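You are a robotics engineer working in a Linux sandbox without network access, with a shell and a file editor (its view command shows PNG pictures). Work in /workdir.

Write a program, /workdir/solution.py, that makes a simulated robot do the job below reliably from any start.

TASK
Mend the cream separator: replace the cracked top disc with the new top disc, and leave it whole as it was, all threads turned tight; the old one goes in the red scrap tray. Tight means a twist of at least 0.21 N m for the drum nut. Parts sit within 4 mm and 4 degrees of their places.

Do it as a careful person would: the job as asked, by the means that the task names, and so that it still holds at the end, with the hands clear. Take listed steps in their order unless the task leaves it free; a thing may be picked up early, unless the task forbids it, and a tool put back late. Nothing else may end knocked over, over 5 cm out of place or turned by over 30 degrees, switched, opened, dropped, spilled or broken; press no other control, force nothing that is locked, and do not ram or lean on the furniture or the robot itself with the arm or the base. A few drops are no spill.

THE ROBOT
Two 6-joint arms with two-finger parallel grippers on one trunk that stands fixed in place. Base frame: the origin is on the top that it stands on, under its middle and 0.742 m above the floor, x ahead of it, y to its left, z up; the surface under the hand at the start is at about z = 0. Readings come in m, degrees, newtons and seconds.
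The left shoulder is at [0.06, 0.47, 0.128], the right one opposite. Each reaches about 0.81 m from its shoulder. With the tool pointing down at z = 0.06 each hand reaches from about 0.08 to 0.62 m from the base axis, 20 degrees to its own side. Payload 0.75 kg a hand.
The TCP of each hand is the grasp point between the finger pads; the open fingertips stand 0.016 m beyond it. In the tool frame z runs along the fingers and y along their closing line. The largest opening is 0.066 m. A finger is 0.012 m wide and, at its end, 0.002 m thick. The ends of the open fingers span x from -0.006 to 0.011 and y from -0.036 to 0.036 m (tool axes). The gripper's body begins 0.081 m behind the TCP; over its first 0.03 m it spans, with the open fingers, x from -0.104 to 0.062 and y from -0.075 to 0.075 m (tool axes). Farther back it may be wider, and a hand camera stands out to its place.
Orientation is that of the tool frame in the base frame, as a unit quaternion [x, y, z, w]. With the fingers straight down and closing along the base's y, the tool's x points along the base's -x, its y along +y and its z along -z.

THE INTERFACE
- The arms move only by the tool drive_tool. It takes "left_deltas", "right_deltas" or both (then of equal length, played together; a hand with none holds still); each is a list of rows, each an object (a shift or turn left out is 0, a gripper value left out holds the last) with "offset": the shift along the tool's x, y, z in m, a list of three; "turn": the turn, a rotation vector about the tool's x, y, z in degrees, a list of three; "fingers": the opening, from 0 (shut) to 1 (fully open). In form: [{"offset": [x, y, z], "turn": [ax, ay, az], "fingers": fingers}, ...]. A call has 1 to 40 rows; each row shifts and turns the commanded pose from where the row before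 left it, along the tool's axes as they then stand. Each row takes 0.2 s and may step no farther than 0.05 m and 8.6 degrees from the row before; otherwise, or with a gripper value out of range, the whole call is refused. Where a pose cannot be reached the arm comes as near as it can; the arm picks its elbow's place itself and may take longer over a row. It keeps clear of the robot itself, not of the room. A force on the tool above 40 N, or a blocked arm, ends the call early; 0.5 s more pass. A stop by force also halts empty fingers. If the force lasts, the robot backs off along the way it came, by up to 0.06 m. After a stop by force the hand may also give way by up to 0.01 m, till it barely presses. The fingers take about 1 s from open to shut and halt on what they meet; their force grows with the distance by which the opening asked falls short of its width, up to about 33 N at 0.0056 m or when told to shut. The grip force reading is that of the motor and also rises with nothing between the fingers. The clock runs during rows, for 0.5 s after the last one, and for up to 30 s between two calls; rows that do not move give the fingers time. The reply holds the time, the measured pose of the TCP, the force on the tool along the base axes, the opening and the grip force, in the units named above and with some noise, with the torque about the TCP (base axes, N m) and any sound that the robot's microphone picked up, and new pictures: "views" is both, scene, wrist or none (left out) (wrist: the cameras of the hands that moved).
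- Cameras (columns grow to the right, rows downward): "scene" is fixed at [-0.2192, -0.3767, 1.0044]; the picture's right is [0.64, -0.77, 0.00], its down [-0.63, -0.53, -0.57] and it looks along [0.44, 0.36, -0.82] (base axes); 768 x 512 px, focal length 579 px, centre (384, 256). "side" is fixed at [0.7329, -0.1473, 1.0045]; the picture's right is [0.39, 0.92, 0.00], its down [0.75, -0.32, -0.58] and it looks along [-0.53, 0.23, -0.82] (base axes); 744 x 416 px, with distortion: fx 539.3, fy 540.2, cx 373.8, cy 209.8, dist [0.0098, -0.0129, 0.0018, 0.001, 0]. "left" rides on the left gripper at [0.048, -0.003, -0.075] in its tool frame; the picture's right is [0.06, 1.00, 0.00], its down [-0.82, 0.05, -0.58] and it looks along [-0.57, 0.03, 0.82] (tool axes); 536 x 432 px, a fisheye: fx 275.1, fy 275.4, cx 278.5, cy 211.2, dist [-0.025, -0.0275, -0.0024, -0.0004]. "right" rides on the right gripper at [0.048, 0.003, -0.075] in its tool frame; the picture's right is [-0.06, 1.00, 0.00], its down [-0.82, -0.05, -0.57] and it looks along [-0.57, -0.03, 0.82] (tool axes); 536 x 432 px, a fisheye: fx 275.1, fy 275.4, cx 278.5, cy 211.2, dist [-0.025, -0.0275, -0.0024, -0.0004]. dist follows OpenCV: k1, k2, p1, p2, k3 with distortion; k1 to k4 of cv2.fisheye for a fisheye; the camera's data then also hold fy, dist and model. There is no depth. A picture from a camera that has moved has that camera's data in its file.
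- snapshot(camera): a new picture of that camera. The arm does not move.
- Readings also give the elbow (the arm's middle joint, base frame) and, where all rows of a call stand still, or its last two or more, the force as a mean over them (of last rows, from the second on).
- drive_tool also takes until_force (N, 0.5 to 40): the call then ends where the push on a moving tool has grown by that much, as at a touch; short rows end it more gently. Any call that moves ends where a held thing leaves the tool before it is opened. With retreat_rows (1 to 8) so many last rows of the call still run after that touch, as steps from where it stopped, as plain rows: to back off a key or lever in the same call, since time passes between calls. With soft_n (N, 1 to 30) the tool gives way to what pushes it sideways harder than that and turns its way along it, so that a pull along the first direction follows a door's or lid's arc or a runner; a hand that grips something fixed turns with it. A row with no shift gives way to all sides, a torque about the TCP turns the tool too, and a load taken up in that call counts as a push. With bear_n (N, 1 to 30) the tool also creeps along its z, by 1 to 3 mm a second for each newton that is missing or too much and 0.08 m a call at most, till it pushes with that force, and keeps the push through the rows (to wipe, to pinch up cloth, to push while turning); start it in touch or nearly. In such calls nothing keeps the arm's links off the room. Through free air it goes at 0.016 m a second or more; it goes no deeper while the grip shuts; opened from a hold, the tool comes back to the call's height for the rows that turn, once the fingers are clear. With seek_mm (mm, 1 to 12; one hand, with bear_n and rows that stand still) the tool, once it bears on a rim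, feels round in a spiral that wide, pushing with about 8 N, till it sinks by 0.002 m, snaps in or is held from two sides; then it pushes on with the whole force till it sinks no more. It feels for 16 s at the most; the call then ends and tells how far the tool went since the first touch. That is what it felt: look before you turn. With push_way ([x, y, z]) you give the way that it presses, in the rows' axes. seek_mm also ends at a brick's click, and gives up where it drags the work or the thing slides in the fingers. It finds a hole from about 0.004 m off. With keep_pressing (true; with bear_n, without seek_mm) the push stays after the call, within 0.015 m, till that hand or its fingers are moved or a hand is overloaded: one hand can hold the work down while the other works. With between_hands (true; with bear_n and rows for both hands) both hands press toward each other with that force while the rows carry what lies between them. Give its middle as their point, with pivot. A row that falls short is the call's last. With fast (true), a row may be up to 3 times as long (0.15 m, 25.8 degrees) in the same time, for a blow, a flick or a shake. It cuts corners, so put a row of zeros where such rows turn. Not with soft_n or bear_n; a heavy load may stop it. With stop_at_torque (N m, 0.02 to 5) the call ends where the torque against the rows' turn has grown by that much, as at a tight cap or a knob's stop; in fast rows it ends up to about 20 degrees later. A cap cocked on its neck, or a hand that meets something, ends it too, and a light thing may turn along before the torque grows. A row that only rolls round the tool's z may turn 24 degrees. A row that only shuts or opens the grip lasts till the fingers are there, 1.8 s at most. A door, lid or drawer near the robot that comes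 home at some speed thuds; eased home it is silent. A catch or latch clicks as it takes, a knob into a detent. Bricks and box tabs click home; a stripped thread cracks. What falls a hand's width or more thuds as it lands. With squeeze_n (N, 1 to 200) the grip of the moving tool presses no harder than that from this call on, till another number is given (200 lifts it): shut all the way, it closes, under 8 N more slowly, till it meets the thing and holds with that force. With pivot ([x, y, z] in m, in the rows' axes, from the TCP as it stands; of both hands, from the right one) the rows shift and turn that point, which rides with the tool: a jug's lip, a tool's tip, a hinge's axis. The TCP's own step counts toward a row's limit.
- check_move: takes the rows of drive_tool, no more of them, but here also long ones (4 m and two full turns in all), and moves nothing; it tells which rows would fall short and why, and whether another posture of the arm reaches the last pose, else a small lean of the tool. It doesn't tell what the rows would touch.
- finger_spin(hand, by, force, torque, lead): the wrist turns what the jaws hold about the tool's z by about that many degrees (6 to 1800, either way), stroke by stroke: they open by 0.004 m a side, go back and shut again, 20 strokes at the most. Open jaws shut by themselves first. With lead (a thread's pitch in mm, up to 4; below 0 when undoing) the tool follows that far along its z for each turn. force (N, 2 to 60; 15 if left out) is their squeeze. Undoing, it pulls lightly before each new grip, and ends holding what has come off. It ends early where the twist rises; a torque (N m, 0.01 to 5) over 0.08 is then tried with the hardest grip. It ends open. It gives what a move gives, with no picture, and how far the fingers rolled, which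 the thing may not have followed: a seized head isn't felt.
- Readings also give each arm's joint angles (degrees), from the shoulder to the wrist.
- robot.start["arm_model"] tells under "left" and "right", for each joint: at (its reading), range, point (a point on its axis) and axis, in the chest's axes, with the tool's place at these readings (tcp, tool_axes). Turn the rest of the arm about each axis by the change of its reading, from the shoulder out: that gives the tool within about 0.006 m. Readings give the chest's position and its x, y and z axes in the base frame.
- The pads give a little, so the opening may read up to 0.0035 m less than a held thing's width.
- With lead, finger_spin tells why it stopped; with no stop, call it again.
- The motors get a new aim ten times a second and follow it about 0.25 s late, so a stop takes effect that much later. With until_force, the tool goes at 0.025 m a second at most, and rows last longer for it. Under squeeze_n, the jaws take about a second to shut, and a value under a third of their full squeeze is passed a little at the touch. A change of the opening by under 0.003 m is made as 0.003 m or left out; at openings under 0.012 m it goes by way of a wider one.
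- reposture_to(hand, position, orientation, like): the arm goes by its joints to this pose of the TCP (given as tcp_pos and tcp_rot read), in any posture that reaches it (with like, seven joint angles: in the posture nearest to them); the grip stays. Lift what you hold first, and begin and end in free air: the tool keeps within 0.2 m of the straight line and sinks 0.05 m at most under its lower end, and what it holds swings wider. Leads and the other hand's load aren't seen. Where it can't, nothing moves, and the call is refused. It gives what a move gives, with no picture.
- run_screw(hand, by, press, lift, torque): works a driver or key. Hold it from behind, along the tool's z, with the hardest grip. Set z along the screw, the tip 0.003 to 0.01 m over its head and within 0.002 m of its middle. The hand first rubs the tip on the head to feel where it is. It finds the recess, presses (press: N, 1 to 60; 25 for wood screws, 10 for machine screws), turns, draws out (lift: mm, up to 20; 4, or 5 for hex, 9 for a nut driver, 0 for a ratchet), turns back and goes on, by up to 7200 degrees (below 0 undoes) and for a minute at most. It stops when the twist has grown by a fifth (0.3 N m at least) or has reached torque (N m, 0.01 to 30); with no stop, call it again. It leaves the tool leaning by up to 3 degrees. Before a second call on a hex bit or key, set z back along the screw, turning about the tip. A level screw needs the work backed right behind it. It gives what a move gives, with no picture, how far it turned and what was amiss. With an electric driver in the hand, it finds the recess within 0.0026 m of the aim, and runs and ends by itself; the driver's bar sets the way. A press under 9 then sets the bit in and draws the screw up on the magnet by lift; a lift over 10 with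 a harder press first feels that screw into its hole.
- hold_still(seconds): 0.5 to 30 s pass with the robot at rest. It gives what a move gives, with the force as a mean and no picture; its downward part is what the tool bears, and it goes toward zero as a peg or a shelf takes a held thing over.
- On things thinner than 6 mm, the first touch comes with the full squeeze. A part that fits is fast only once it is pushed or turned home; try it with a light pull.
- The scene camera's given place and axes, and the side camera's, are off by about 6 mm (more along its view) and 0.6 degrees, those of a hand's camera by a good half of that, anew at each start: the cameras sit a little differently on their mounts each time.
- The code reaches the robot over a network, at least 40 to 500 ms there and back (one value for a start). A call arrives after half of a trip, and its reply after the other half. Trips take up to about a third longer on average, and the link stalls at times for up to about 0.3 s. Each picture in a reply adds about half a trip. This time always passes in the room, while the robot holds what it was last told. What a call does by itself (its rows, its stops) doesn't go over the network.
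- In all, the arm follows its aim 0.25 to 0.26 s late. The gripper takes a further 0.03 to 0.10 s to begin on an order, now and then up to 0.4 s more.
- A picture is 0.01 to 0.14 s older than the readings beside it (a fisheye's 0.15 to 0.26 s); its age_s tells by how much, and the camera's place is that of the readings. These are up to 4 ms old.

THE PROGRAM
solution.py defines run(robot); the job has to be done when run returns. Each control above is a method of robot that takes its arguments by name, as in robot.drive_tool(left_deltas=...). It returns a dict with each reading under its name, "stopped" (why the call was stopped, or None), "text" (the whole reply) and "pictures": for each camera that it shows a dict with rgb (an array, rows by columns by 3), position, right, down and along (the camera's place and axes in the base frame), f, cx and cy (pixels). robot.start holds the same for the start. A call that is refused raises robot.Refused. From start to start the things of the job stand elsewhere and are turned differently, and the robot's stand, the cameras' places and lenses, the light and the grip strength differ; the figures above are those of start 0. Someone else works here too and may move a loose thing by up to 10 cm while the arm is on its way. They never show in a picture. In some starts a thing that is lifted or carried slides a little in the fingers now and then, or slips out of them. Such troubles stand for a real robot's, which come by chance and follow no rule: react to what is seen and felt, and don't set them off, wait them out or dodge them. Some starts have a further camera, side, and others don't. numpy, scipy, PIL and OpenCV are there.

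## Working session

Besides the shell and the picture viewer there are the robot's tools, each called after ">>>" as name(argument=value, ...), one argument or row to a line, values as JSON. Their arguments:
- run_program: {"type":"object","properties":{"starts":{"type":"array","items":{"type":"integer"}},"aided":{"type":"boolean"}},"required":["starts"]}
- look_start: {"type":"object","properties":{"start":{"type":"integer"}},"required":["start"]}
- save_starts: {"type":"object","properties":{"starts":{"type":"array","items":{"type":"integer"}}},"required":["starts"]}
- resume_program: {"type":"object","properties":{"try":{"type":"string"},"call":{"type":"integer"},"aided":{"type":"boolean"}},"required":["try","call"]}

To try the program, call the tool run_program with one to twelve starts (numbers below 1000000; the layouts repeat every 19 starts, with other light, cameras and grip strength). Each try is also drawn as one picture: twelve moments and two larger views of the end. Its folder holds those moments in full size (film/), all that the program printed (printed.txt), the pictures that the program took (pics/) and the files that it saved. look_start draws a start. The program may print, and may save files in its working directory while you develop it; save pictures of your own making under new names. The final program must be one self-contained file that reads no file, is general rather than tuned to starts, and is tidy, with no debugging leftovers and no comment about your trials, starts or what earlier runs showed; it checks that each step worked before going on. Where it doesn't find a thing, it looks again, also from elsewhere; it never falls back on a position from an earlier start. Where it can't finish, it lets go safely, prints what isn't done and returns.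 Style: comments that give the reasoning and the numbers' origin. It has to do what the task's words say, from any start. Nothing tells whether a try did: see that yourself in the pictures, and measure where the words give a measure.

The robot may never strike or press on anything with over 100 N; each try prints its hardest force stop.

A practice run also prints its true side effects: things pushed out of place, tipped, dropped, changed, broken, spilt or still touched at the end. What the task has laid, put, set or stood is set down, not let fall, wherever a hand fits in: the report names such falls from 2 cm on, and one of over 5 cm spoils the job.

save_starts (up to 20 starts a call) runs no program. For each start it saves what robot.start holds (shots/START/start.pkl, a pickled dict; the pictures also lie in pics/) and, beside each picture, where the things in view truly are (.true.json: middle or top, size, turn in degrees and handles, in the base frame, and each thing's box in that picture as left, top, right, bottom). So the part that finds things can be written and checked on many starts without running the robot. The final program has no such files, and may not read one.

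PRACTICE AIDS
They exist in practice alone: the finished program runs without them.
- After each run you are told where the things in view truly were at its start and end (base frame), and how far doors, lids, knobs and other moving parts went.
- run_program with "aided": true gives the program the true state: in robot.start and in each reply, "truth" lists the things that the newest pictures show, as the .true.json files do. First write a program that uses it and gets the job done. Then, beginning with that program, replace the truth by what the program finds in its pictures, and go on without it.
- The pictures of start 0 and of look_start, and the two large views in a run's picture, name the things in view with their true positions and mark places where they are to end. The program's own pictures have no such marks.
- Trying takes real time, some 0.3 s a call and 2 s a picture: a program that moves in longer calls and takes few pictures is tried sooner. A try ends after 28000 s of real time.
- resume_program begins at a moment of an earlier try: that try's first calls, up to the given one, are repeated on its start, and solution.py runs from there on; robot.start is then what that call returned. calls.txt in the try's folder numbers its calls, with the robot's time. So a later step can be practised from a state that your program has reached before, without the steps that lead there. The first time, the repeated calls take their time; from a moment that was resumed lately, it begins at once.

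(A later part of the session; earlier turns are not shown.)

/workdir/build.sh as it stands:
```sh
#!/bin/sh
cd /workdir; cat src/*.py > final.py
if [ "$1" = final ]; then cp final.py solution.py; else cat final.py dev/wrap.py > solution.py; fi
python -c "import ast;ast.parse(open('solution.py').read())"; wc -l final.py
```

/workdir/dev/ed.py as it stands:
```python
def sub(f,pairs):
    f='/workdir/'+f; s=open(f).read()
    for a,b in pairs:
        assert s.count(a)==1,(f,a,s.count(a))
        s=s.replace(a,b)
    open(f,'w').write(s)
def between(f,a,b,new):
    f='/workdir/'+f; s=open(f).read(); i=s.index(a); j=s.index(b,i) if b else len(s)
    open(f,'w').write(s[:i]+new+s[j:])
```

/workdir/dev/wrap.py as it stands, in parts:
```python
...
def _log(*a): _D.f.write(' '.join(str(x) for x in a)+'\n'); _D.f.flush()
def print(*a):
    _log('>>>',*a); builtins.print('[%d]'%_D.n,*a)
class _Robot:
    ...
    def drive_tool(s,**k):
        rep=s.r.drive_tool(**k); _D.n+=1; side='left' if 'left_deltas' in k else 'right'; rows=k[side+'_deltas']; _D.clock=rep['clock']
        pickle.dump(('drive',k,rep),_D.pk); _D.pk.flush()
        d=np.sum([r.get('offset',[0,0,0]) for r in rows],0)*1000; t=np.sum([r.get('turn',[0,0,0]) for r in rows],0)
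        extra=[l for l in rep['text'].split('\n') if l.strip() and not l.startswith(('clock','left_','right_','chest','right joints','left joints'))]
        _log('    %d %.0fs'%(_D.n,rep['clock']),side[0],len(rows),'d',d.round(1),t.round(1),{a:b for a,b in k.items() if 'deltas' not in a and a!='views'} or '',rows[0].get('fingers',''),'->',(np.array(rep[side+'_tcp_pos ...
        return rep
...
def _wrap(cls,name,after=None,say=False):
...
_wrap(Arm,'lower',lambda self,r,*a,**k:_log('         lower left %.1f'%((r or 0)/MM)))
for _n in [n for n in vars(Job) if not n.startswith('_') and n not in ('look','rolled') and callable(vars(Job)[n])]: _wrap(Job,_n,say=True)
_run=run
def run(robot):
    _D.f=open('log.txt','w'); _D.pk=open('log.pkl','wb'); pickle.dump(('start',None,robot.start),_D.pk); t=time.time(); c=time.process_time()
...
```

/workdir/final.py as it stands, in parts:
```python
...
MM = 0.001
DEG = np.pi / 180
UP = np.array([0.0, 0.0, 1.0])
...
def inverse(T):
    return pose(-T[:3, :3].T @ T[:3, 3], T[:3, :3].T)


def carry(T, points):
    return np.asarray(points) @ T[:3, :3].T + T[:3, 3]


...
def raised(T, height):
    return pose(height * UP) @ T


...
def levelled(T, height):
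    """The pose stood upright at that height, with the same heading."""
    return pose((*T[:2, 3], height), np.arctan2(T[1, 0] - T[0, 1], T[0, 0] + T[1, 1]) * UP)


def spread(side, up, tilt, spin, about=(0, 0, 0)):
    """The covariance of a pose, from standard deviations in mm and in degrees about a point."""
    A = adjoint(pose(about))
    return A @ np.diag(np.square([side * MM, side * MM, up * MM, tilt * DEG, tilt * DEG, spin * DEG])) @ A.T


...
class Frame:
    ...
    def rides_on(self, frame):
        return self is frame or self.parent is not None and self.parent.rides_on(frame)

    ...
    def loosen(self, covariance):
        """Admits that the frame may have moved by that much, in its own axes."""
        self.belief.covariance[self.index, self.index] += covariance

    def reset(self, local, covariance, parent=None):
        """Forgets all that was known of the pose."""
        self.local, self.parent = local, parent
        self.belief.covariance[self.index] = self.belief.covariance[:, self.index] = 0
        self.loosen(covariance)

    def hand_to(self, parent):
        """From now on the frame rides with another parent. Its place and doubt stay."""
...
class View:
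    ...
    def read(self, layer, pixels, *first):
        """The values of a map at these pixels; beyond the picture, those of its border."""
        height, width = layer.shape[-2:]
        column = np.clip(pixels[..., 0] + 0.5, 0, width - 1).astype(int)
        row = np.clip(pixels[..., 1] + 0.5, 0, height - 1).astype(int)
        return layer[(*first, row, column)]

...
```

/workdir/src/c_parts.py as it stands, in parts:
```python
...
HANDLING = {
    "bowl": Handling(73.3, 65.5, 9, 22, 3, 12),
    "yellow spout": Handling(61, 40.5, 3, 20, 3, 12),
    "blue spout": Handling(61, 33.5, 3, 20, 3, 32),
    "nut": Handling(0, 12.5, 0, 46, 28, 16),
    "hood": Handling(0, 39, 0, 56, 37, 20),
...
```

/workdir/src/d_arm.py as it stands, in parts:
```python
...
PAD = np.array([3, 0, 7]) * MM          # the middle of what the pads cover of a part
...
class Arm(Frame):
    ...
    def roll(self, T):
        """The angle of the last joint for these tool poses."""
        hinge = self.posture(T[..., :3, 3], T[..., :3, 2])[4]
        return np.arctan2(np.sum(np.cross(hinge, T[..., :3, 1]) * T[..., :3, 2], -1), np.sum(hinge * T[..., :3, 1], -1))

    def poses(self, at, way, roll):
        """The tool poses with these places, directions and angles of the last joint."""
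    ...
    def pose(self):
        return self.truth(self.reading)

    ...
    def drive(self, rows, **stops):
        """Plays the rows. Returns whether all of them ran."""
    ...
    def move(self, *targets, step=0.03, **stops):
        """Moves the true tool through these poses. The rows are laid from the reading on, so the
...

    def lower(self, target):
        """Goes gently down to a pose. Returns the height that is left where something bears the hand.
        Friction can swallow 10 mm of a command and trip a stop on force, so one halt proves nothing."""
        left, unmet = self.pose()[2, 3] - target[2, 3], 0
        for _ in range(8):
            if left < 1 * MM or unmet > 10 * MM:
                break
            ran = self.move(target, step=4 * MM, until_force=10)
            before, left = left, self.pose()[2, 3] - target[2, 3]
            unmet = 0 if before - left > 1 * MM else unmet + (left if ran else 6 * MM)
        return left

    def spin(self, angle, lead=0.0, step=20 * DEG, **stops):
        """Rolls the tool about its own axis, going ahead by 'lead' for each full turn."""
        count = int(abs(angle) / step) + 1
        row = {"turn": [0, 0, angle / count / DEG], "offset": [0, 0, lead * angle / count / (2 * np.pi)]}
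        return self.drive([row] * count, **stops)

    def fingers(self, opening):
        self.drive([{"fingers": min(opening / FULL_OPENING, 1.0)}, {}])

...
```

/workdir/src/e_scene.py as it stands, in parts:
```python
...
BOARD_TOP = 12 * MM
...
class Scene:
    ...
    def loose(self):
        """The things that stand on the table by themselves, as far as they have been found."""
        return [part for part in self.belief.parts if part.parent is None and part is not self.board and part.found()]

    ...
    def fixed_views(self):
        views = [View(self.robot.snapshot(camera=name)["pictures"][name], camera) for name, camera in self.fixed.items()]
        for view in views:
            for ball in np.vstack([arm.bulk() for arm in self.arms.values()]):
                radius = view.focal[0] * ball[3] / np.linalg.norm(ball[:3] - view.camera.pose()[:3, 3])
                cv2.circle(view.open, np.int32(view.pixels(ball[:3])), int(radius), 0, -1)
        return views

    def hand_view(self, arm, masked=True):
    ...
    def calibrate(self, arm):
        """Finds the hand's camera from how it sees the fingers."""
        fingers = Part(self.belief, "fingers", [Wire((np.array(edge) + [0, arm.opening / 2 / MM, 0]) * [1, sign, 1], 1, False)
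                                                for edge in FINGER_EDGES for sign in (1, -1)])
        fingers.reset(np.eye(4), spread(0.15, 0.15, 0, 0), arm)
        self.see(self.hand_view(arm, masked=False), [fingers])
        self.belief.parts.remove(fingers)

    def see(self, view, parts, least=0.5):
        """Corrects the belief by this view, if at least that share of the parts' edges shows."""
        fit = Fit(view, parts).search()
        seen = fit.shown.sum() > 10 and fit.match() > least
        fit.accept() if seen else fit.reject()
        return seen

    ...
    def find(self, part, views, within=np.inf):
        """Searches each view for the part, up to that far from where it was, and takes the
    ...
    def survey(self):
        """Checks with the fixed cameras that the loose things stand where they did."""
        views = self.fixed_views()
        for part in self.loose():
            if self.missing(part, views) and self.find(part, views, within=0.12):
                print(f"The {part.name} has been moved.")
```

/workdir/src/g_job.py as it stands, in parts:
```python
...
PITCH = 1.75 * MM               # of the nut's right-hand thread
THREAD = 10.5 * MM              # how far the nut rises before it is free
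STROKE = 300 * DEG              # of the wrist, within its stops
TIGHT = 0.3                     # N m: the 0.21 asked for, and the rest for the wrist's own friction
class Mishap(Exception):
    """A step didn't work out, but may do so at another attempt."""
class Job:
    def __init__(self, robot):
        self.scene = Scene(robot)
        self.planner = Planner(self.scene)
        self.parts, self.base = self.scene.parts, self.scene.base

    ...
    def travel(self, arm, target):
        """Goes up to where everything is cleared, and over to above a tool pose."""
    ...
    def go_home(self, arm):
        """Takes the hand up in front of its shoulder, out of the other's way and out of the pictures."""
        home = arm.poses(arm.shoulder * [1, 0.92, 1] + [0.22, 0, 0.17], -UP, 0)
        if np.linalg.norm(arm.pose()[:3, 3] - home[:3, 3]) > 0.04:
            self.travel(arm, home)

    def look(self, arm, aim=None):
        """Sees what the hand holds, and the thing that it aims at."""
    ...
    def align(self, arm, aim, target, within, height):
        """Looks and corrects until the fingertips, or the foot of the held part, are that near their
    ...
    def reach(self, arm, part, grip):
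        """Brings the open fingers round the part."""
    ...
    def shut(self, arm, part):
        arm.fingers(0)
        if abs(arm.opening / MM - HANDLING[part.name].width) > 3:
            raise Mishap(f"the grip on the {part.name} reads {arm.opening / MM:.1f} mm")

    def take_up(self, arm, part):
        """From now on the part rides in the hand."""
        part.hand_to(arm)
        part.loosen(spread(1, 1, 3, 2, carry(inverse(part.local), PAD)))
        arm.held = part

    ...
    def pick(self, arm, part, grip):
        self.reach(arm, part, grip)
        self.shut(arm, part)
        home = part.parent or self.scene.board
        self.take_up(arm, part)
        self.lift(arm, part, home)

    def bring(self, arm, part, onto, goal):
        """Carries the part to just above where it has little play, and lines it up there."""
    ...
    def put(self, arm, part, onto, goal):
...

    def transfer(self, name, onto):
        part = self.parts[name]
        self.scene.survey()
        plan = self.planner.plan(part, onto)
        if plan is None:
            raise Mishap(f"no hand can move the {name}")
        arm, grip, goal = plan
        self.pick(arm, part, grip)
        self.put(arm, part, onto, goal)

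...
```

```bash
cd /workdir; cp -r src src_015; python - <<'E'
exec(open('/workdir/dev/ed.py').read())
between('src/d_arm.py','    def lower(self, target):','    def spin(self','''    def lower(self, target):
        """Goes gently down to a pose. Returns the height that is left where something bears the hand.
        Friction can swallow 10 mm of a command and trip a stop on force, so one halt proves nothing."""
        left, unmet = self.pose()[2, 3] - target[2, 3], 0
        for _ in range(12):
            if left < 1.5 * MM or unmet > 11 * MM:
                break
            ran = self.move(target, step=4 * MM, until_force=10)
            before, left = left, self.pose()[2, 3] - target[2, 3]
            unmet = 0 if abs(before - left) > 1 * MM else unmet + (before if ran else 6 * MM)
        return left

''')
between('src/g_job.py','    def transfer(self, name, onto):',None,'''    def fetch(self, part, onto):
        """Sees to it that a hand holds the part so that it can go onto that frame. Where no grip
        serves both ends, the part is put down at another spot first. Returns the hand and the goal."""
        self.scene.survey()
        if not isinstance(part.parent, Arm):
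            plan = self.planner.plan(part, onto) or self.planner.plan(part, self.scene.board)
            if plan is None:
                raise Mishap(f"no hand can take the {part.name}")
            self.pick(plan[0], part, plan[1])
        plan = self.planner.plan(part, onto, part.parent)
        if plan is None:
            self.park(part.parent)
            raise Mishap(f"the {part.name} needs another grip")
        return plan[0], plan[2]

    def park(self, arm):
        plan = self.planner.plan(arm.held, self.scene.board, arm)
        if plan is None:
            raise Mishap(f"there is no room for the {arm.held.name}")
        self.put(arm, arm.held, self.scene.board, plan[2])

    def transfer(self, part, onto):
        arm, goal = self.fetch(part, onto)
        self.put(arm, part, onto, goal)

    def take_off(self, part):
        """Brings a part from the separator to the board."""
        if part is self.nut and part.rides_on(self.base):
            self.unscrew()
        if part.parent is not None:
            self.transfer(part, self.scene.board)

    # -- the nut

    def rolled(self, arm, place, roll):
        """The tool pose that holds the nut at that place with the wrist rolled to that angle."""
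        return arm.poses(carry(place, (HANDLING["nut"].height * MM + PAD[2]) * UP), -place[:3, 2], roll)

    def grip_nut(self, arm, roll):
        """Takes the nut on its thread anew, with the wrist wound to that angle."""
        if np.linalg.norm(arm.pose()[:3, 3] - self.nut.pose()[:3, 3]) > 0.03:
            self.reach(arm, self.nut, inverse(self.nut.pose()) @ self.rolled(arm, self.nut.pose(), roll))
        else:
            arm.fingers(HANDLING["nut"].opening * MM)
            arm.spin(roll - arm.roll(arm.reading))
            self.align(arm, self.nut, lambda: self.rolled(arm, self.nut.pose(), roll), 1.5 * MM, 3 * MM)
        self.shut(arm, self.nut)

    def stroke(self, arm, angle, step, **stops):
        """Turns the nut, clockwise for a positive angle. Returns whether the whole stroke ran."""
        before = arm.roll(arm.reading)
        ran = arm.spin(angle, PITCH, step * DEG, **stops)
        self.nut.local = raised(self.nut.local, -PITCH * (arm.roll(arm.reading) - before) / (2 * np.pi))
        self.nut.loosen(spread(0, 1, 0, 0))
        self.base.loosen(spread(0.7, 0, 0, 0))
        self.look(arm, self.nut)
        return ran

    def nut_height(self):
        return (inverse(self.scene.seats["nut"].pose()) @ self.nut.pose())[2, 3]

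    def leave_on_thread(self, arm):
        """From now on the nut rides on the spindle, and no more in the hand."""
        arm.held = None
        self.nut.reset(pose(self.nut_height() * UP), spread(0.3, 1, 0.1, 0), self.scene.seats["nut"])

    def nut_arm(self):
        self.scene.survey()
        plan = self.planner.plan(self.nut, self.scene.board)
        if plan is None:
            raise Mishap("no hand can turn the nut")
        return plan[0]

    def unscrew(self):
        """Ends with the nut in a hand. It takes 8 or 9 strokes, the first slow while the nut breaks loose."""
        arm = self.nut_arm()
        for stroke in range(14):
            self.grip_nut(arm, STROKE / 2)
            self.stroke(arm, -STROKE, 20 if stroke else 8)
            if self.nut_height() > THREAD - 2 * MM and self.comes_off(arm):
                return self.travel(arm, arm.pose())
        raise Mishap("the nut doesn't come off")

    def comes_off(self, arm):
        """Pulls lightly and looks whether the nut has followed the hand."""
        low = arm.pose()
        self.take_up(arm, self.nut)
        self.nut.loosen(spread(0, 2, 0, 0))
        for _ in range(2):
            arm.move(raised(low, 9 * MM), step=3 * MM, until_force=10)
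        self.look(arm, self.base)
        if self.nut_height() > THREAD + 3 * MM:
            return True
        arm.move(low, step=3 * MM)
        self.leave_on_thread(arm)
        return False

    def set_on_thread(self):
        """Sets the nut on the spindle and gives it a first stroke while it is still held true."""
        seat = self.scene.seats["nut"]
        arm, _ = self.fetch(self.nut, seat)
        goal = levelled(inverse(seat.pose()) @ self.rolled(arm, seat.pose(), -STROKE / 2) @ self.nut.local, 0)
        arm.lower(self.bring(arm, self.nut, seat, goal)(THREAD - 2 * MM))
        self.look(arm, seat)
        if self.nut_height() > THREAD + 1.5 * MM:
            raise Mishap("the nut doesn't sit on the spindle")
        self.leave_on_thread(arm)
        self.stroke(arm, STROKE, 12, stop_at_torque=TIGHT)
        return arm

    def screw_down(self):
        arm = self.nut_arm() if self.nut.rides_on(self.base) else self.set_on_thread()
        for stroke in range(14):
            self.grip_nut(arm, -STROKE / 2)
            ran = self.stroke(arm, STROKE, 12 if self.nut_height() > 2.5 * MM else 3, stop_at_torque=TIGHT)
            if not ran and self.nut_height() < 1.5 * MM:
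                arm.drive([{}, {}, {}])
                arm.fingers(HANDLING["nut"].opening * MM)
                return self.travel(arm, arm.pose())
            if stroke >= 3 and self.nut_height() > THREAD - 3 * MM:
                break
        self.unscrew()
        raise Mishap("the nut hasn't run down its thread")

    # -- all of it

    def prepare(self):
        scene = self.scene
        for arm in scene.arms.values():
            scene.calibrate(arm)
            arm.fingers(0.02)
            scene.calibrate(arm)
            arm.move(arm.poses(arm.shoulder * [1, 0.92, 1] + [0.22, 0, 0.17], -UP, 0))
        views = scene.fixed_views()
        if not scene.find(self.base, views):
            raise Mishap("the separator isn't found")
        scene.board.reset(pose(-BOARD_TOP * UP), spread(10, 0, 0, 3), self.base)
        scene.board.hand_to(None)
        for view in views:
            scene.see(view, [scene.board], least=0.3)
        for name in ("tray", "new disc"):
            if not scene.find(self.parts[name], views):
                raise Mishap(f"the {name} isn't found")

    def recover(self):
        """Gets the hands clear and finds out anew where things are."""
        for arm in self.scene.arms.values():
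            lost = None
            if arm.held and abs(arm.opening / MM - HANDLING[arm.held.name].width) > 2.5:
                lost, arm.held = arm.held, None
                lost.hand_to(None)
                print(f"The {lost.name} has left the hand.")
                self.scene.hand_view(arm)
                self.scene.fixed_views()
            if arm.held is None:
                arm.fingers(max(arm.opening, 0.046))
            self.go_home(arm)
            if lost and not self.scene.find(lost, self.scene.fixed_views(), within=0.3):
                raise RuntimeError(f"the {lost.name} isn't found")

    def steps(self):
        """What is to be done, in its order."""
        parts, seats = self.parts, self.scene.seats
        for name in ("bowl", "yellow spout", "blue spout", "nut", "hood"):
            yield f"take off the {name}", self.take_off, parts[name]
        yield "lay the cracked disc in the tray", self.transfer, parts["old disc"], self.scene.tray
        yield "fit the new disc", self.transfer, parts["new disc"], seats["old disc"]
        yield "fit the hood", self.transfer, parts["hood"], seats["hood"]
        yield "screw the nut tight", self.screw_down
        for name in ("blue spout", "yellow spout", "bowl"):
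            yield f"fit the {name}", self.transfer, parts[name], seats[name]

    def work(self):
        self.prepare()
        for text, step, *things in self.steps():
            for attempt in range(4):
                try:
                    if attempt:
                        self.recover()
                    step(*things)
                    break
                except Mishap as mishap:
                    print(f"Trying to {text}: {mishap}.")
            else:
                return
        for arm in self.scene.arms.values():
            self.go_home(arm)
        self.scene.survey()


def run(robot):
    Job(robot).work()
''')
sub('src/g_job.py',[("self.parts, self.base = self.scene.parts, self.scene.base","self.parts, self.base, self.nut = self.scene.parts, self.scene.base, self.scene.parts[\"nut\"]")])
sub('dev/wrap.py',[("n not in ('look','rolled')","n not in ('look','rolled','nut_height','steps')"),
("_run=run\n","_wrap(Job,'stroke',lambda self,r,arm,*a,**k:_log('         NUT %.1f'%(self.nut_height()/MM),r,arm.torque))\n_wrap(Job,'comes_off',lambda self,r,arm,*a,**k:_log('         PULL %.1f'%(self.nut_height()/MM),r))\n_run=run\n"),
("rep['stopped'] or '',extra or '')","(rep['stopped'] or '')[:110],[e for e in extra if not e.startswith('stopped')] or '')")])
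E
./build.sh
```

```text
1378 final.py
```

>>> run_program(
  starts=[0,1,2,3,4,5,7,8],
  aided=true,
)

```text
start 0: the program ran to its end; ended at 931 s after 573 calls; force stops 0; side effects: none; picture: runs/016_start0/film.png
truly, at the start (base frame, m): new top disc middle [0.127, -0.126, 0.024], turned 156.0 degrees; skim milk spout middle [0.296, 0.019, 0.102], turned 110.0 degrees; cream spout middle [0.296, -0.029, 0.139], turned -110.0 degrees; milk bowl middle [0.305, -0.005, 0.193], turned -90.0 degrees; scrap top [0.22, -0.3, 0.016], turned -90.0 degrees; red scrap tray middle [0.22, -0.3, 0.026], turned -90.0 degrees; separator base middle [0.305, -0.005, 0.084], turned -90.0 degrees; separator board middle [0.305, -0.005, 0.006], turned -90.0 degrees; separator leaflet middle [0.575, 0.215, 0.133], turned -90.0 degrees
truly, at the end (base frame, m): skim milk spout middle [0.299, 0.02, 0.102], turned 107.0 degrees; cream spout middle [0.296, -0.029, 0.139], turned -110.0 degrees; milk bowl middle [0.307, -0.004, 0.193], turned -88.0 degrees; cracked top disc middle [0.221, -0.299, 0.033], turned -96.0 degrees; scrap top [0.221, -0.3, 0.016], turned -90.0 degrees; red scrap tray middle [0.221, -0.3, 0.026], turned -90.0 degrees; separator leaflet middle [0.575, 0.215, 0.133], turned -90.0 degrees
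[492] Trying to fit the yellow spout: the yellow spout doesn't show where it was.
[499] The yellow spout has been moved.
calls 573 clock 929.5 real 1493 cpu 82

start 1: the program ran to its end; ended at 826 s after 547 calls; force stops 0; side effects: none; picture: runs/016_start1/film.png
truly, at the start (base frame, m): new top disc middle [0.236, -0.162, 0.029], turned 148.0 degrees; skim milk spout middle [0.296, 0.02, 0.102], turned 110.0 degrees; cream spout middle [0.296, -0.029, 0.139], turned -110.0 degrees; milk bowl middle [0.305, -0.005, 0.193], turned -90.0 degrees; scrap top [0.22, -0.3, 0.016], turned -90.0 degrees; red scrap tray middle [0.22, -0.3, 0.026], turned -90.0 degrees; separator base middle [0.305, -0.005, 0.084], turned -90.0 degrees; separator board middle [0.305, -0.005, 0.006], turned -90.0 degrees
truly, at the end (base frame, m): skim milk spout middle [0.297, 0.018, 0.102], turned 110.0 degrees; cream spout middle [0.297, -0.031, 0.139], turned -110.0 degrees; milk bowl middle [0.305, -0.004, 0.193], turned -90.0 degrees; cracked top disc middle [0.221, -0.3, 0.033], turned -88.0 degrees; scrap top [0.22, -0.299, 0.016], turned -90.0 degrees; red scrap tray middle [0.22, -0.299, 0.026], turned -90.0 degrees; separator leaflet middle [0.582, 0.184, 0.133], turned -91.0 degrees
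calls 547 clock 825.2 real 1300 cpu 72

start 2: the program ran to its end; ended at 801 s after 608 calls; force stops 0; side effects: none; picture: runs/016_start2/film.png
truly, at the start (base frame, m): new top disc middle [0.176, -0.202, 0.024], turned -79.0 degrees; skim milk spout middle [0.346, -0.03, 0.102], turned 110.0 degrees; cream spout middle [0.346, -0.079, 0.139], turned -110.0 degrees; milk bowl middle [0.355, -0.055, 0.193], turned -90.0 degrees; scrap top [0.27, -0.35, 0.016], turned -90.0 degrees; red scrap tray middle [0.27, -0.35, 0.026], turned -90.0 degrees; separator base middle [0.355, -0.055, 0.084], turned -90.0 degrees
truly, at the end (base frame, m): drum hood middle [0.355, -0.058, 0.123], turned -100.0 degrees; skim milk spout middle [0.346, -0.034, 0.102], turned 110.0 degrees; cream spout middle [0.35, -0.084, 0.139], turned -105.0 degrees; milk bowl middle [0.357, -0.058, 0.193], turned -90.0 degrees; drum nut middle [0.355, -0.057, 0.15], turned -137.0 degrees; cracked top disc middle [0.27, -0.349, 0.033], turned -91.0 degrees; scrap top [0.27, -0.35, 0.016], turned -90.0 degrees; red scrap tray middle [0.27, -0.35, 0.026], turned -90.0 degrees
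calls 608 clock 801.0 real 1345 cpu 78

start 3: the program ran to its end; ended at 766 s after 561 calls; force stops 0; side effects: none; picture: runs/016_start3/film.png
truly, at the start (base frame, m): new top disc middle [0.216, -0.004, 0.029], turned 62.0 degrees; skim milk spout middle [0.346, 0.069, 0.102], turned 110.0 degrees; cream spout middle [0.346, 0.021, 0.139], turned -110.0 degrees; milk bowl middle [0.355, 0.045, 0.193], turned -90.0 degrees; scrap top [0.3, -0.183, 0.016], turned -107.0 degrees; red scrap tray middle [0.3, -0.183, 0.026], turned -107.0 degrees; separator leaflet middle [0.625, 0.265, 0.133], turned -90.0 degrees
truly, at the end (base frame, m): skim milk spout middle [0.345, 0.071, 0.102], turned 110.0 degrees; cream spout middle [0.345, 0.022, 0.139], turned -110.0 degrees; milk bowl middle [0.354, 0.045, 0.193], turned -91.0 degrees; cracked top disc middle [0.3, -0.183, 0.033], turned -93.0 degrees; scrap top [0.3, -0.183, 0.016], turned -107.0 degrees; red scrap tray middle [0.3, -0.183, 0.026], turned -107.0 degrees; separator leaflet middle [0.625, 0.265, 0.133], turned -90.0 degrees
calls 561 clock 766.0 real 1269 cpu 76

start 4: the program ran to its end; ended at 797 s after 579 calls; force stops 0; side effects: none; picture: runs/016_start4/film.png
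truly, at the start (base frame, m): new top disc middle [0.19, -0.142, 0.029], turned 28.0 degrees; skim milk spout middle [0.296, 0.02, 0.102], turned 110.0 degrees; cream spout middle [0.296, -0.029, 0.139], turned -110.0 degrees; milk bowl middle [0.305, -0.005, 0.193], turned -90.0 degrees; scrap top [0.22, -0.3, 0.016], turned -90.0 degrees; red scrap tray middle [0.22, -0.3, 0.026], turned -90.0 degrees; separator base middle [0.305, -0.005, 0.084], turned -90.0 degrees; separator board middle [0.305, -0.005, 0.006], turned -90.0 degrees; separator leaflet middle [0.585, 0.237, 0.133], turned -91.0 degrees
truly, at the end (base frame, m): skim milk spout middle [0.297, 0.02, 0.102], turned 109.0 degrees; cream spout middle [0.296, -0.03, 0.139], turned -109.0 degrees; milk bowl middle [0.305, -0.004, 0.193], turned -88.0 degrees; cracked top disc middle [0.221, -0.3, 0.033], turned -92.0 degrees; scrap top [0.22, -0.3, 0.016], turned -90.0 degrees; red scrap tray middle [0.22, -0.3, 0.026], turned -90.0 degrees; separator leaflet middle [0.585, 0.237, 0.133], turned -91.0 degrees
[524] The yellow spout is held up 3 mm above its place.
calls 579 clock 796.3 real 1318 cpu 78

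start 5: the program ran to its end; ended at 844 s after 598 calls; force stops 0; side effects: none; picture: runs/016_start5/film.png
truly, at the start (base frame, m): new top disc middle [0.202, -0.218, 0.029], turned -153.0 degrees; skim milk spout middle [0.346, -0.031, 0.102], turned 110.0 degrees; cream spout middle [0.346, -0.079, 0.139], turned -110.0 degrees; milk bowl middle [0.355, -0.055, 0.193], turned -90.0 degrees; scrap top [0.27, -0.35, 0.016], turned -90.0 degrees; red scrap tray middle [0.27, -0.35, 0.026], turned -90.0 degrees; separator base middle [0.355, -0.055, 0.084], turned -90.0 degrees
truly, at the end (base frame, m): drum hood middle [0.355, -0.055, 0.123], turned -89.0 degrees; skim milk spout middle [0.346, -0.031, 0.102], turned 110.0 degrees; cream spout middle [0.347, -0.079, 0.139], turned -108.0 degrees; milk bowl middle [0.356, -0.053, 0.193], turned -90.0 degrees; drum nut middle [0.355, -0.054, 0.15], turned 178.0 degrees; cracked top disc middle [0.272, -0.35, 0.033], turned -91.0 degrees; scrap top [0.27, -0.35, 0.016], turned -90.0 degrees; red scrap tray middle [0.27, -0.35, 0.026], turned -90.0 degrees
[503] Trying to fit the yellow spout: the yellow spout needs another grip.
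[533] Trying to fit the yellow spout: the yellow spout needs another grip.
calls 598 clock 843.6 real 1381 cpu 81

start 7: the program ran to its end; ended at 776 s after 581 calls; force stops 0; side effects: none; picture: runs/016_start7/film.png
truly, at the start (base frame, m): new top disc middle [0.229, 0.048, 0.029], turned 121.0 degrees; skim milk spout middle [0.346, 0.069, 0.102], turned 110.0 degrees; cream spout middle [0.346, 0.021, 0.139], turned -110.0 degrees; milk bowl middle [0.355, 0.045, 0.193], turned -90.0 degrees; scrap top [0.27, -0.25, 0.016], turned -90.0 degrees; red scrap tray middle [0.27, -0.25, 0.026], turned -90.0 degrees; separator leaflet middle [0.627, 0.283, 0.133], turned -89.0 degrees
truly, at the end (base frame, m): skim milk spout middle [0.348, 0.068, 0.102], turned 111.0 degrees; cream spout middle [0.349, 0.018, 0.139], turned -110.0 degrees; milk bowl middle [0.356, 0.043, 0.193], turned -88.0 degrees; cracked top disc middle [0.271, -0.249, 0.033], turned -106.0 degrees; scrap top [0.27, -0.25, 0.016], turned -90.0 degrees; red scrap tray middle [0.27, -0.25, 0.026], turned -90.0 degrees; separator leaflet middle [0.627, 0.283, 0.133], turned -89.0 degrees
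calls 581 clock 775.3 real 1302 cpu 75

start 8: the program ran to its end; ended at 802 s after 536 calls; force stops 0; side effects: none; picture: runs/016_start8/film.png
truly, at the start (base frame, m): new top disc middle [0.177, -0.13, 0.024], turned 25.0 degrees; skim milk spout middle [0.346, 0.069, 0.102], turned 110.0 degrees; cream spout middle [0.346, 0.021, 0.139], turned -110.0 degrees; milk bowl middle [0.355, 0.045, 0.193], turned -90.0 degrees; scrap top [0.27, -0.25, 0.016], turned -90.0 degrees; red scrap tray middle [0.27, -0.25, 0.026], turned -90.0 degrees
truly, at the end (base frame, m): skim milk spout middle [0.345, 0.07, 0.102], turned 114.0 degrees; cream spout middle [0.348, 0.021, 0.139], turned -111.0 degrees; milk bowl middle [0.357, 0.045, 0.193], turned -89.0 degrees; cracked top disc middle [0.269, -0.25, 0.033], turned -107.0 degrees; scrap top [0.27, -0.25, 0.016], turned -90.0 degrees; red scrap tray middle [0.27, -0.25, 0.026], turned -90.0 degrees
calls 536 clock 801.9 real 1318 cpu 75
```

```bash
cd /workdir; for s in 0 1 2 3 4 5 7 8; do echo "== $s"; awk '/== [0-9]+ screw_down/{f=1} f' runs/016_start$s/log.txt | grep "NUT" | tr '\n' ';' ; echo; awk '/== [0-9]+ screw_down/{f=1} f' runs/016_start$s/log.txt | grep -B3 -A4 "NUT.*False" | cut -c1-260; done
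```

```text
== 0
         NUT 8.3 True [-0.22  0.11  0.01];         NUT 7.0 True [ 0.09 -0.11  0.02];         NUT 5.6 True [ 0.04 -0.12  0.05];         NUT 4.1 True [-0.18  0.21  0.03];         NUT 2.8 True [0.06 0.02 0.08];         NUT 1.5 True [0.02 0.2  0.02];         NUT -0.0 True [-0.02 -0.08  0.04];         NUT -0.4 False [-0.03  0.1  -0.02];
    435 726s r 40 d [0.  0.  0.6] [  0.    0.  118.8] {'stop_at_torque': 0.3}  -> [304.4  -3.6 160.7] F [0.6, 1.2, 4.2] T [-0.03, 0.1, -0.02] op 28.1 33.0 j -62.9 stopped in row 31 (right hand): the torque grew by the amount asked; the commanded pose is now th
      see hand True 66/0.72/n359/z1.6 base [302.   -4.1  12.2] tilt 0.2 yaw -0.6 [err [-3.  0.  0.] tilt 0 yaw -90.0]
         nut [301.8  -3.6 143.8] tilt 0.4 yaw -0.6 [err [-3.  0. -0.] tilt 0 yaw -154.0]
         NUT -0.4 False [-0.03  0.1  -0.02]
    437 728s r 3 d [0 0 0] [0 0 0]   -> [304.4  -3.6 160.7] F [0.5, 2.7, 3.0] T [-0.13, 0.13, -0.02] op 28.1 32.7 j -63.0  
    438 730s r 2 d [0 0 0] [0 0 0]  0.6969696969696969 -> [304.2  -4.5 160.8] F [-2.1, -2.6, -1.5] T [0.08, -0.04, -0.02] op 46.1 0.0 j -63.0  
    == 438 travel right 
    439 731s r 3 d [ -0.2  -0.1 -29.8] [ 0.   0.  -0.1]   -> [303.7  -5.1 192.8] F [-2.8, -5.7, -2.0] T [0.06, -0.01, 0.01] op 46.1 0.1 j -63.4  
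== 1
         NUT 8.5 True [ 0.14 -0.21  0.03];         NUT 7.1 True [0.02 0.   0.05];         NUT 5.6 True [-0.05 -0.09  0.03];         NUT 4.2 True [ 0.   -0.15  0.07];         NUT 2.8 True [-0.08 -0.21  0.06];         NUT 1.5 True [-0.17  0.02  0.05];         NUT 0.0 True [-0.08  0.22  0.  ];         NUT -0.6 False [ 0.2  -0.11 -0.15];
    411 647s r 40 d [0.  0.  0.6] [  0.    0.  118.8] {'stop_at_torque': 0.3}  -> [304.2  -7.7 167. ] F [-1.8, -1.6, -4.0] T [0.2, -0.11, -0.15] op 28.8 32.9 j -75.8 stopped in row 26 (right hand): the torque grew by the amount asked; the commanded pose is now
      see hand True 63/0.70/n377/z2.0 base [304.4  -6.6  12. ] tilt 0.2 yaw -1.4 [err [-1. -2. -0.] tilt 0 yaw -90.0]
         nut [304.1  -6.3 143.4] tilt 0.4 yaw -1.4 [err [-1. -1. -1.] tilt 0 yaw -134.0]
         NUT -0.6 False [ 0.2  -0.11 -0.15]
    413 649s r 3 d [0 0 0] [0 0 0]   -> [304.2  -7.7 167. ] F [-0.8, -2.7, -4.6] T [0.25, -0.12, -0.13] op 28.8 32.8 j -75.9  
    414 650s r 2 d [0 0 0] [0 0 0]  0.6969696969696969 -> [305.   -7.6 167.2] F [0.8, 2.4, 1.0] T [-0.04, 0.06, 0.02] op 45.8 0.0 j -76.4  
    == 414 travel right 
    415 651s r 3 d [ -1.1   0.1 -26. ] [ 0.   0.1 -0.4]   -> [304.2  -8.6 197.3] F [-1.9, -4.4, -1.5] T [0.08, -0.02, 0.01] op 45.8 0.1 j -76.7  
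== 2
         NUT 8.5 True [-0.08 -0.23  0.05];         NUT 7.3 True [-0.11 -0.14  0.06];         NUT 5.9 True [-0.12 -0.18  0.03];         NUT 4.6 True [-0.1  -0.16  0.02];         NUT 3.2 True [-0.13  0.03  0.03];         NUT 2.0 True [ 0.16 -0.23 -0.01];         NUT 0.4 True [-0.12 -0.19  0.06];         NUT -0.1 False [-0.18  0.15 -0.13];
    481 653s r 40 d [0.  0.  0.6] [  0.    0.  118.8] {'stop_at_torque': 0.3}  -> [357.8 -63.7 160.9] F [0.4, 1.8, 4.2] T [-0.18, 0.15, -0.13] op 26.7 32.6 j -54.9 stopped in row 33 (right hand): the torque grew by the amount asked; the commanded pose is now t
      see hand True 73/0.78/n363/z1.9 base [356.3 -56.7  12.3] tilt 0.2 yaw 1.8 [err [1. 0. 0.] tilt 0 yaw -90.0]
         nut [355.9 -56.2 144.3] tilt 0.3 yaw 1.8 [err [1. 1. 0.] tilt 0 yaw -137.0]
         NUT -0.1 False [-0.18  0.15 -0.13]
    483 655s r 3 d [0 0 0] [0 0 0]   -> [357.8 -63.7 160.9] F [0.7, 2.6, 4.7] T [-0.07, 0.02, -0.12] op 26.7 33.0 j -55.0  
    484 656s r 2 d [0 0 0] [0 0 0]  0.6969696969696969 -> [358.1 -63.3 160.4] F [2.7, 2.2, 1.1] T [-0.08, 0.03, 0.02] op 45.7 0.0 j -55.0  
    == 484 travel right 
    485 658s r 3 d [  0.4   1.  -31. ] [ 0.  0. -0.]   -> [357.8 -63.6 193.4] F [-4.2, -4.0, -1.2] T [0.08, -0.09, -0.01] op 45.7 0.1 j -55.4  
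== 3
         NUT 8.0 True [0.09 0.06 0.02];         NUT 6.4 True [0.02 0.06 0.02];         NUT 5.2 True [0.12 0.12 0.02];         NUT 3.8 True [-0.13  0.08  0.05];         NUT 2.4 True [-0.04  0.15  0.06];         NUT 0.8 True [-0.06  0.1   0.01];         NUT -0.6 True [-0.09 -0.07  0.03];         NUT -0.5 False [ 0.19  0.06 -0.05];
    444 634s l 40 d [0.  0.  0.6] [  0.    0.  118.8] {'stop_at_torque': 0.3}  -> [356.   49.  163.4] F [1.1, -1.9, 6.3] T [0.19, 0.06, -0.05] op 28.5 32.9 j 47.5 stopped in row 37 (left hand): the torque grew by the amount asked; the commanded pose is now the
      see hand True 78/0.77/n455/z1.1 base [354.7  44.4  11.9] tilt 0.1 yaw -1.3 [err [ 1. -2. -0.] tilt 0 yaw -90.0]
         nut [354.7  44.6 143.4] tilt 0.1 yaw -1.3 [err [ 1. -1. -1.] tilt 0 yaw -109.0]
         NUT -0.5 False [ 0.19  0.06 -0.05]
    446 635s l 3 d [0 0 0] [0 0 0]   -> [356.   49.  163.4] F [1.3, -2.4, 5.6] T [0.23, 0.0, -0.06] op 28.5 32.8 j 47.7  
    447 636s l 2 d [0 0 0] [0 0 0]  0.6969696969696969 -> [355.4  49.3 164. ] F [-2.2, 2.3, -1.2] T [-0.06, -0.09, 0.0] op 46.6 0.0 j 47.9  
    == 447 travel left 
    448 638s l 3 d [  0.3   0.4 -28.4] [-0. -0.  0.]   -> [354.6  50.5 195.2] F [-2.7, 3.9, -1.8] T [-0.06, -0.07, -0.01] op 46.6 0.0 j 47.9  
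== 4
         NUT 8.7 True [-0.06  0.07  0.05];         NUT 7.2 True [-0.19  0.12  0.01];         NUT 5.8 True [-0.01 -0.17  0.06];         NUT 4.3 True [-0.12  0.18  0.  ];         NUT 2.9 True [ 0.09 -0.09  0.05];         NUT 1.5 True [-0.13  0.21  0.06];         NUT 0.1 True [-0.07  0.18  0.05];         NUT -0.2 False [-0.19  0.21 -0.08];
    449 635s r 40 d [0.  0.  0.6] [  0.    0.  118.8] {'stop_at_torque': 0.3}  -> [304.4  -2.1 164.5] F [2.0, 3.2, 3.1] T [-0.19, 0.21, -0.08] op 26.8 33.5 j -50.6 stopped in row 34 (right hand): the torque grew by the amount asked; the commanded pose is now t
      see hand True 71/0.77/n350/z2.2 base [297.8  -3.6  12.3] tilt 0.2 yaw 0.3 [err [-7.  2.  0.] tilt 0 yaw -90.0]
         nut [297.6  -3.3 144.1] tilt 0.3 yaw 0.3 [err [-7.  2.  0.] tilt 0 yaw -174.0]
         NUT -0.2 False [-0.19  0.21 -0.08]
    451 637s r 3 d [0 0 0] [0 0 0]   -> [304.4  -2.1 164.5] F [0.9, 3.8, 3.8] T [-0.13, 0.21, -0.08] op 26.8 33.0 j -50.7  
    452 638s r 2 d [0 0 0] [0 0 0]  0.6969696969696969 -> [304.1  -2.6 164.9] F [-1.4, -2.9, -1.2] T [0.03, -0.07, 0.02] op 45.8 0.1 j -51.6  
    == 452 travel right 
    453 639s r 3 d [  0.1  -0.5 -26.6] [-0.  -0.   0.1]   -> [303.7  -3.4 193.3] F [-3.1, -4.3, -2.6] T [0.09, -0.07, -0.02] op 45.8 0.0 j -51.7  
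== 5
         NUT 8.5 True [0.16 0.12 0.07];         NUT 7.0 True [-0.16  0.12  0.04];         NUT 5.7 True [-0.06 -0.12 -0.02];         NUT 4.1 True [-0.18 -0.13  0.01];         NUT 2.6 True [-0.18 -0.15  0.04];         NUT 1.6 True [-0.17 -0.07  0.06];         NUT 0.1 True [ 0.01 -0.04  0.04];         NUT -0.3 False [-0.25  0.09 -0.06];
    423 622s r 40 d [0.  0.  0.6] [  0.    0.  118.8] {'stop_at_torque': 0.3}  -> [352.5 -50.3 163.7] F [1.4, 1.8, 5.7] T [-0.25, 0.09, -0.06] op 26.7 32.9 j -54.7 stopped in row 34 (right hand): the torque grew by the amount asked; the commanded pose is now t
      see hand True 74/0.78/n359/z0.9 base [350.5 -55.   12.3] tilt 0.0 yaw 0.8 [err [-5. -1.  0.] tilt 0 yaw -90.0]
         nut [350.7 -54.8 144. ] tilt 0.2 yaw 0.8 [err [-4. -1.  0.] tilt 0 yaw 178.0]
         NUT -0.3 False [-0.25  0.09 -0.06]
    425 624s r 3 d [0 0 0] [0 0 0]   -> [352.5 -50.3 163.7] F [1.3, 1.8, 4.6] T [-0.24, 0.18, -0.06] op 26.7 32.7 j -54.8  
    426 626s r 2 d [0 0 0] [0 0 0]  0.6969696969696969 -> [353.  -50.4 163.6] F [0.9, 1.7, 1.5] T [-0.07, 0.06, 0.02] op 45.8 0.1 j -55.0  
    == 426 travel right 
    427 627s r 3 d [ -0.5  -0.8 -30.1] [ 0.   0.  -0.1]   -> [352.4 -51.5 196. ] F [-1.9, -4.0, -2.0] T [0.11, -0.03, 0.0] op 45.8 0.2 j -55.0  
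== 7
         NUT 8.2 True [ 0.   -0.02  0.03];         NUT 6.7 True [0.15 0.1  0.03];         NUT 5.2 True [0.15 0.03 0.07];         NUT 3.7 True [0.2  0.04 0.03];         NUT 2.2 True [-0.01  0.08  0.04];         NUT 0.7 True [-0.04 -0.02  0.03];         NUT -0.8 True [ 0.09 -0.09  0.04];         NUT -0.3 False [-0.25 -0.22 -0.09];
    460 640s l 40 d [0.  0.  0.6] [  0.    0.  118.8] {'stop_at_torque': 0.3}  -> [357.5  41.4 160.6] F [-2.0, 2.9, -0.6] T [-0.25, -0.22, -0.09] op 28.8 33.4 j 89.0 stopped in row 23 (left hand): the torque grew by the amount asked; the commanded pose is now 
      see hand True 77/0.77/n409/z1.4 base [359.1  42.8  12.1] tilt 0.4 yaw -0.8 [err [ 3. -1.  0.] tilt 0 yaw -90.0]
         nut [358.   42.8 143.8] tilt 0.4 yaw -0.8 [err [ 2. -1. -0.] tilt 0 yaw -105.0]
         NUT -0.3 False [-0.25 -0.22 -0.09]
    462 642s l 3 d [0 0 0] [0 0 0]   -> [357.5  41.4 160.6] F [-0.5, 2.1, -1.0] T [-0.19, -0.18, -0.1] op 28.8 33.1 j 89.0  
    463 643s l 2 d [0 0 0] [0 0 0]  0.6969696969696969 -> [357.7  41.3 157.9] F [2.0, -2.9, 0.9] T [0.02, 0.04, -0.01] op 45.9 0.1 j 89.9  
    == 463 travel left 
    464 644s l 3 d [ -1.7  -0.2 -29.9] [-0.   0.  -0.4]   -> [357.5  43.1 195.6] F [-2.9, 3.8, -2.0] T [-0.02, -0.06, -0.02] op 45.9 0.0 j 89.8  
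== 8
         NUT 8.4 True [-0.2  -0.04  0.05];         NUT 6.9 True [0.04 0.07 0.05];         NUT 5.6 True [0.11 0.04 0.05];         NUT 4.0 True [0.02 0.13 0.03];         NUT 2.5 True [0.03 0.05 0.02];         NUT 1.0 True [0.05 0.05 0.01];         NUT -0.4 True [0.01 0.07 0.04];         NUT 0.4 False [ 0.17  0.1  -0.03];
    421 660s l 40 d [0.  0.  0.6] [  0.    0.  118.8] {'stop_at_torque': 0.3}  -> [359.6  52.6 159.9] F [1.6, -1.7, 5.9] T [0.17, 0.1, -0.03] op 26.7 33.0 j 35.7 stopped in row 39 (left hand): the torque grew by the amount asked; the commanded pose is now the 
      see hand True 66/0.69/n463/z1.9 base [359.8  42.9  12.4] tilt 0.0 yaw -1.7 [err [ 4. -3.  0.] tilt 0 yaw -90.0]
         nut [359.6  42.8 144.8] tilt 0.1 yaw -1.7 [err [ 4. -3.  1.] tilt 0 yaw -39.0]
         NUT 0.4 False [ 0.17  0.1  -0.03]
    423 662s l 3 d [0 0 0] [0 0 0]   -> [359.6  52.6 159.9] F [1.4, -1.3, 4.0] T [0.26, 0.07, -0.04] op 26.7 33.1 j 35.7  
    424 663s l 2 d [0 0 0] [0 0 0]  0.6969696969696969 -> [359.4  52.8 160. ] F [-2.2, 2.2, -1.2] T [-0.08, -0.08, 0.01] op 45.9 0.0 j 35.9  
    == 424 travel left 
    425 664s l 3 d [  0.8   1.3 -31. ] [ 0.   0.  -0.2]   -> [358.4  53.6 193.4] F [-2.5, 3.9, -2.3] T [-0.02, -0.06, -0.01] op 45.9 0.1 j 36.0  
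```

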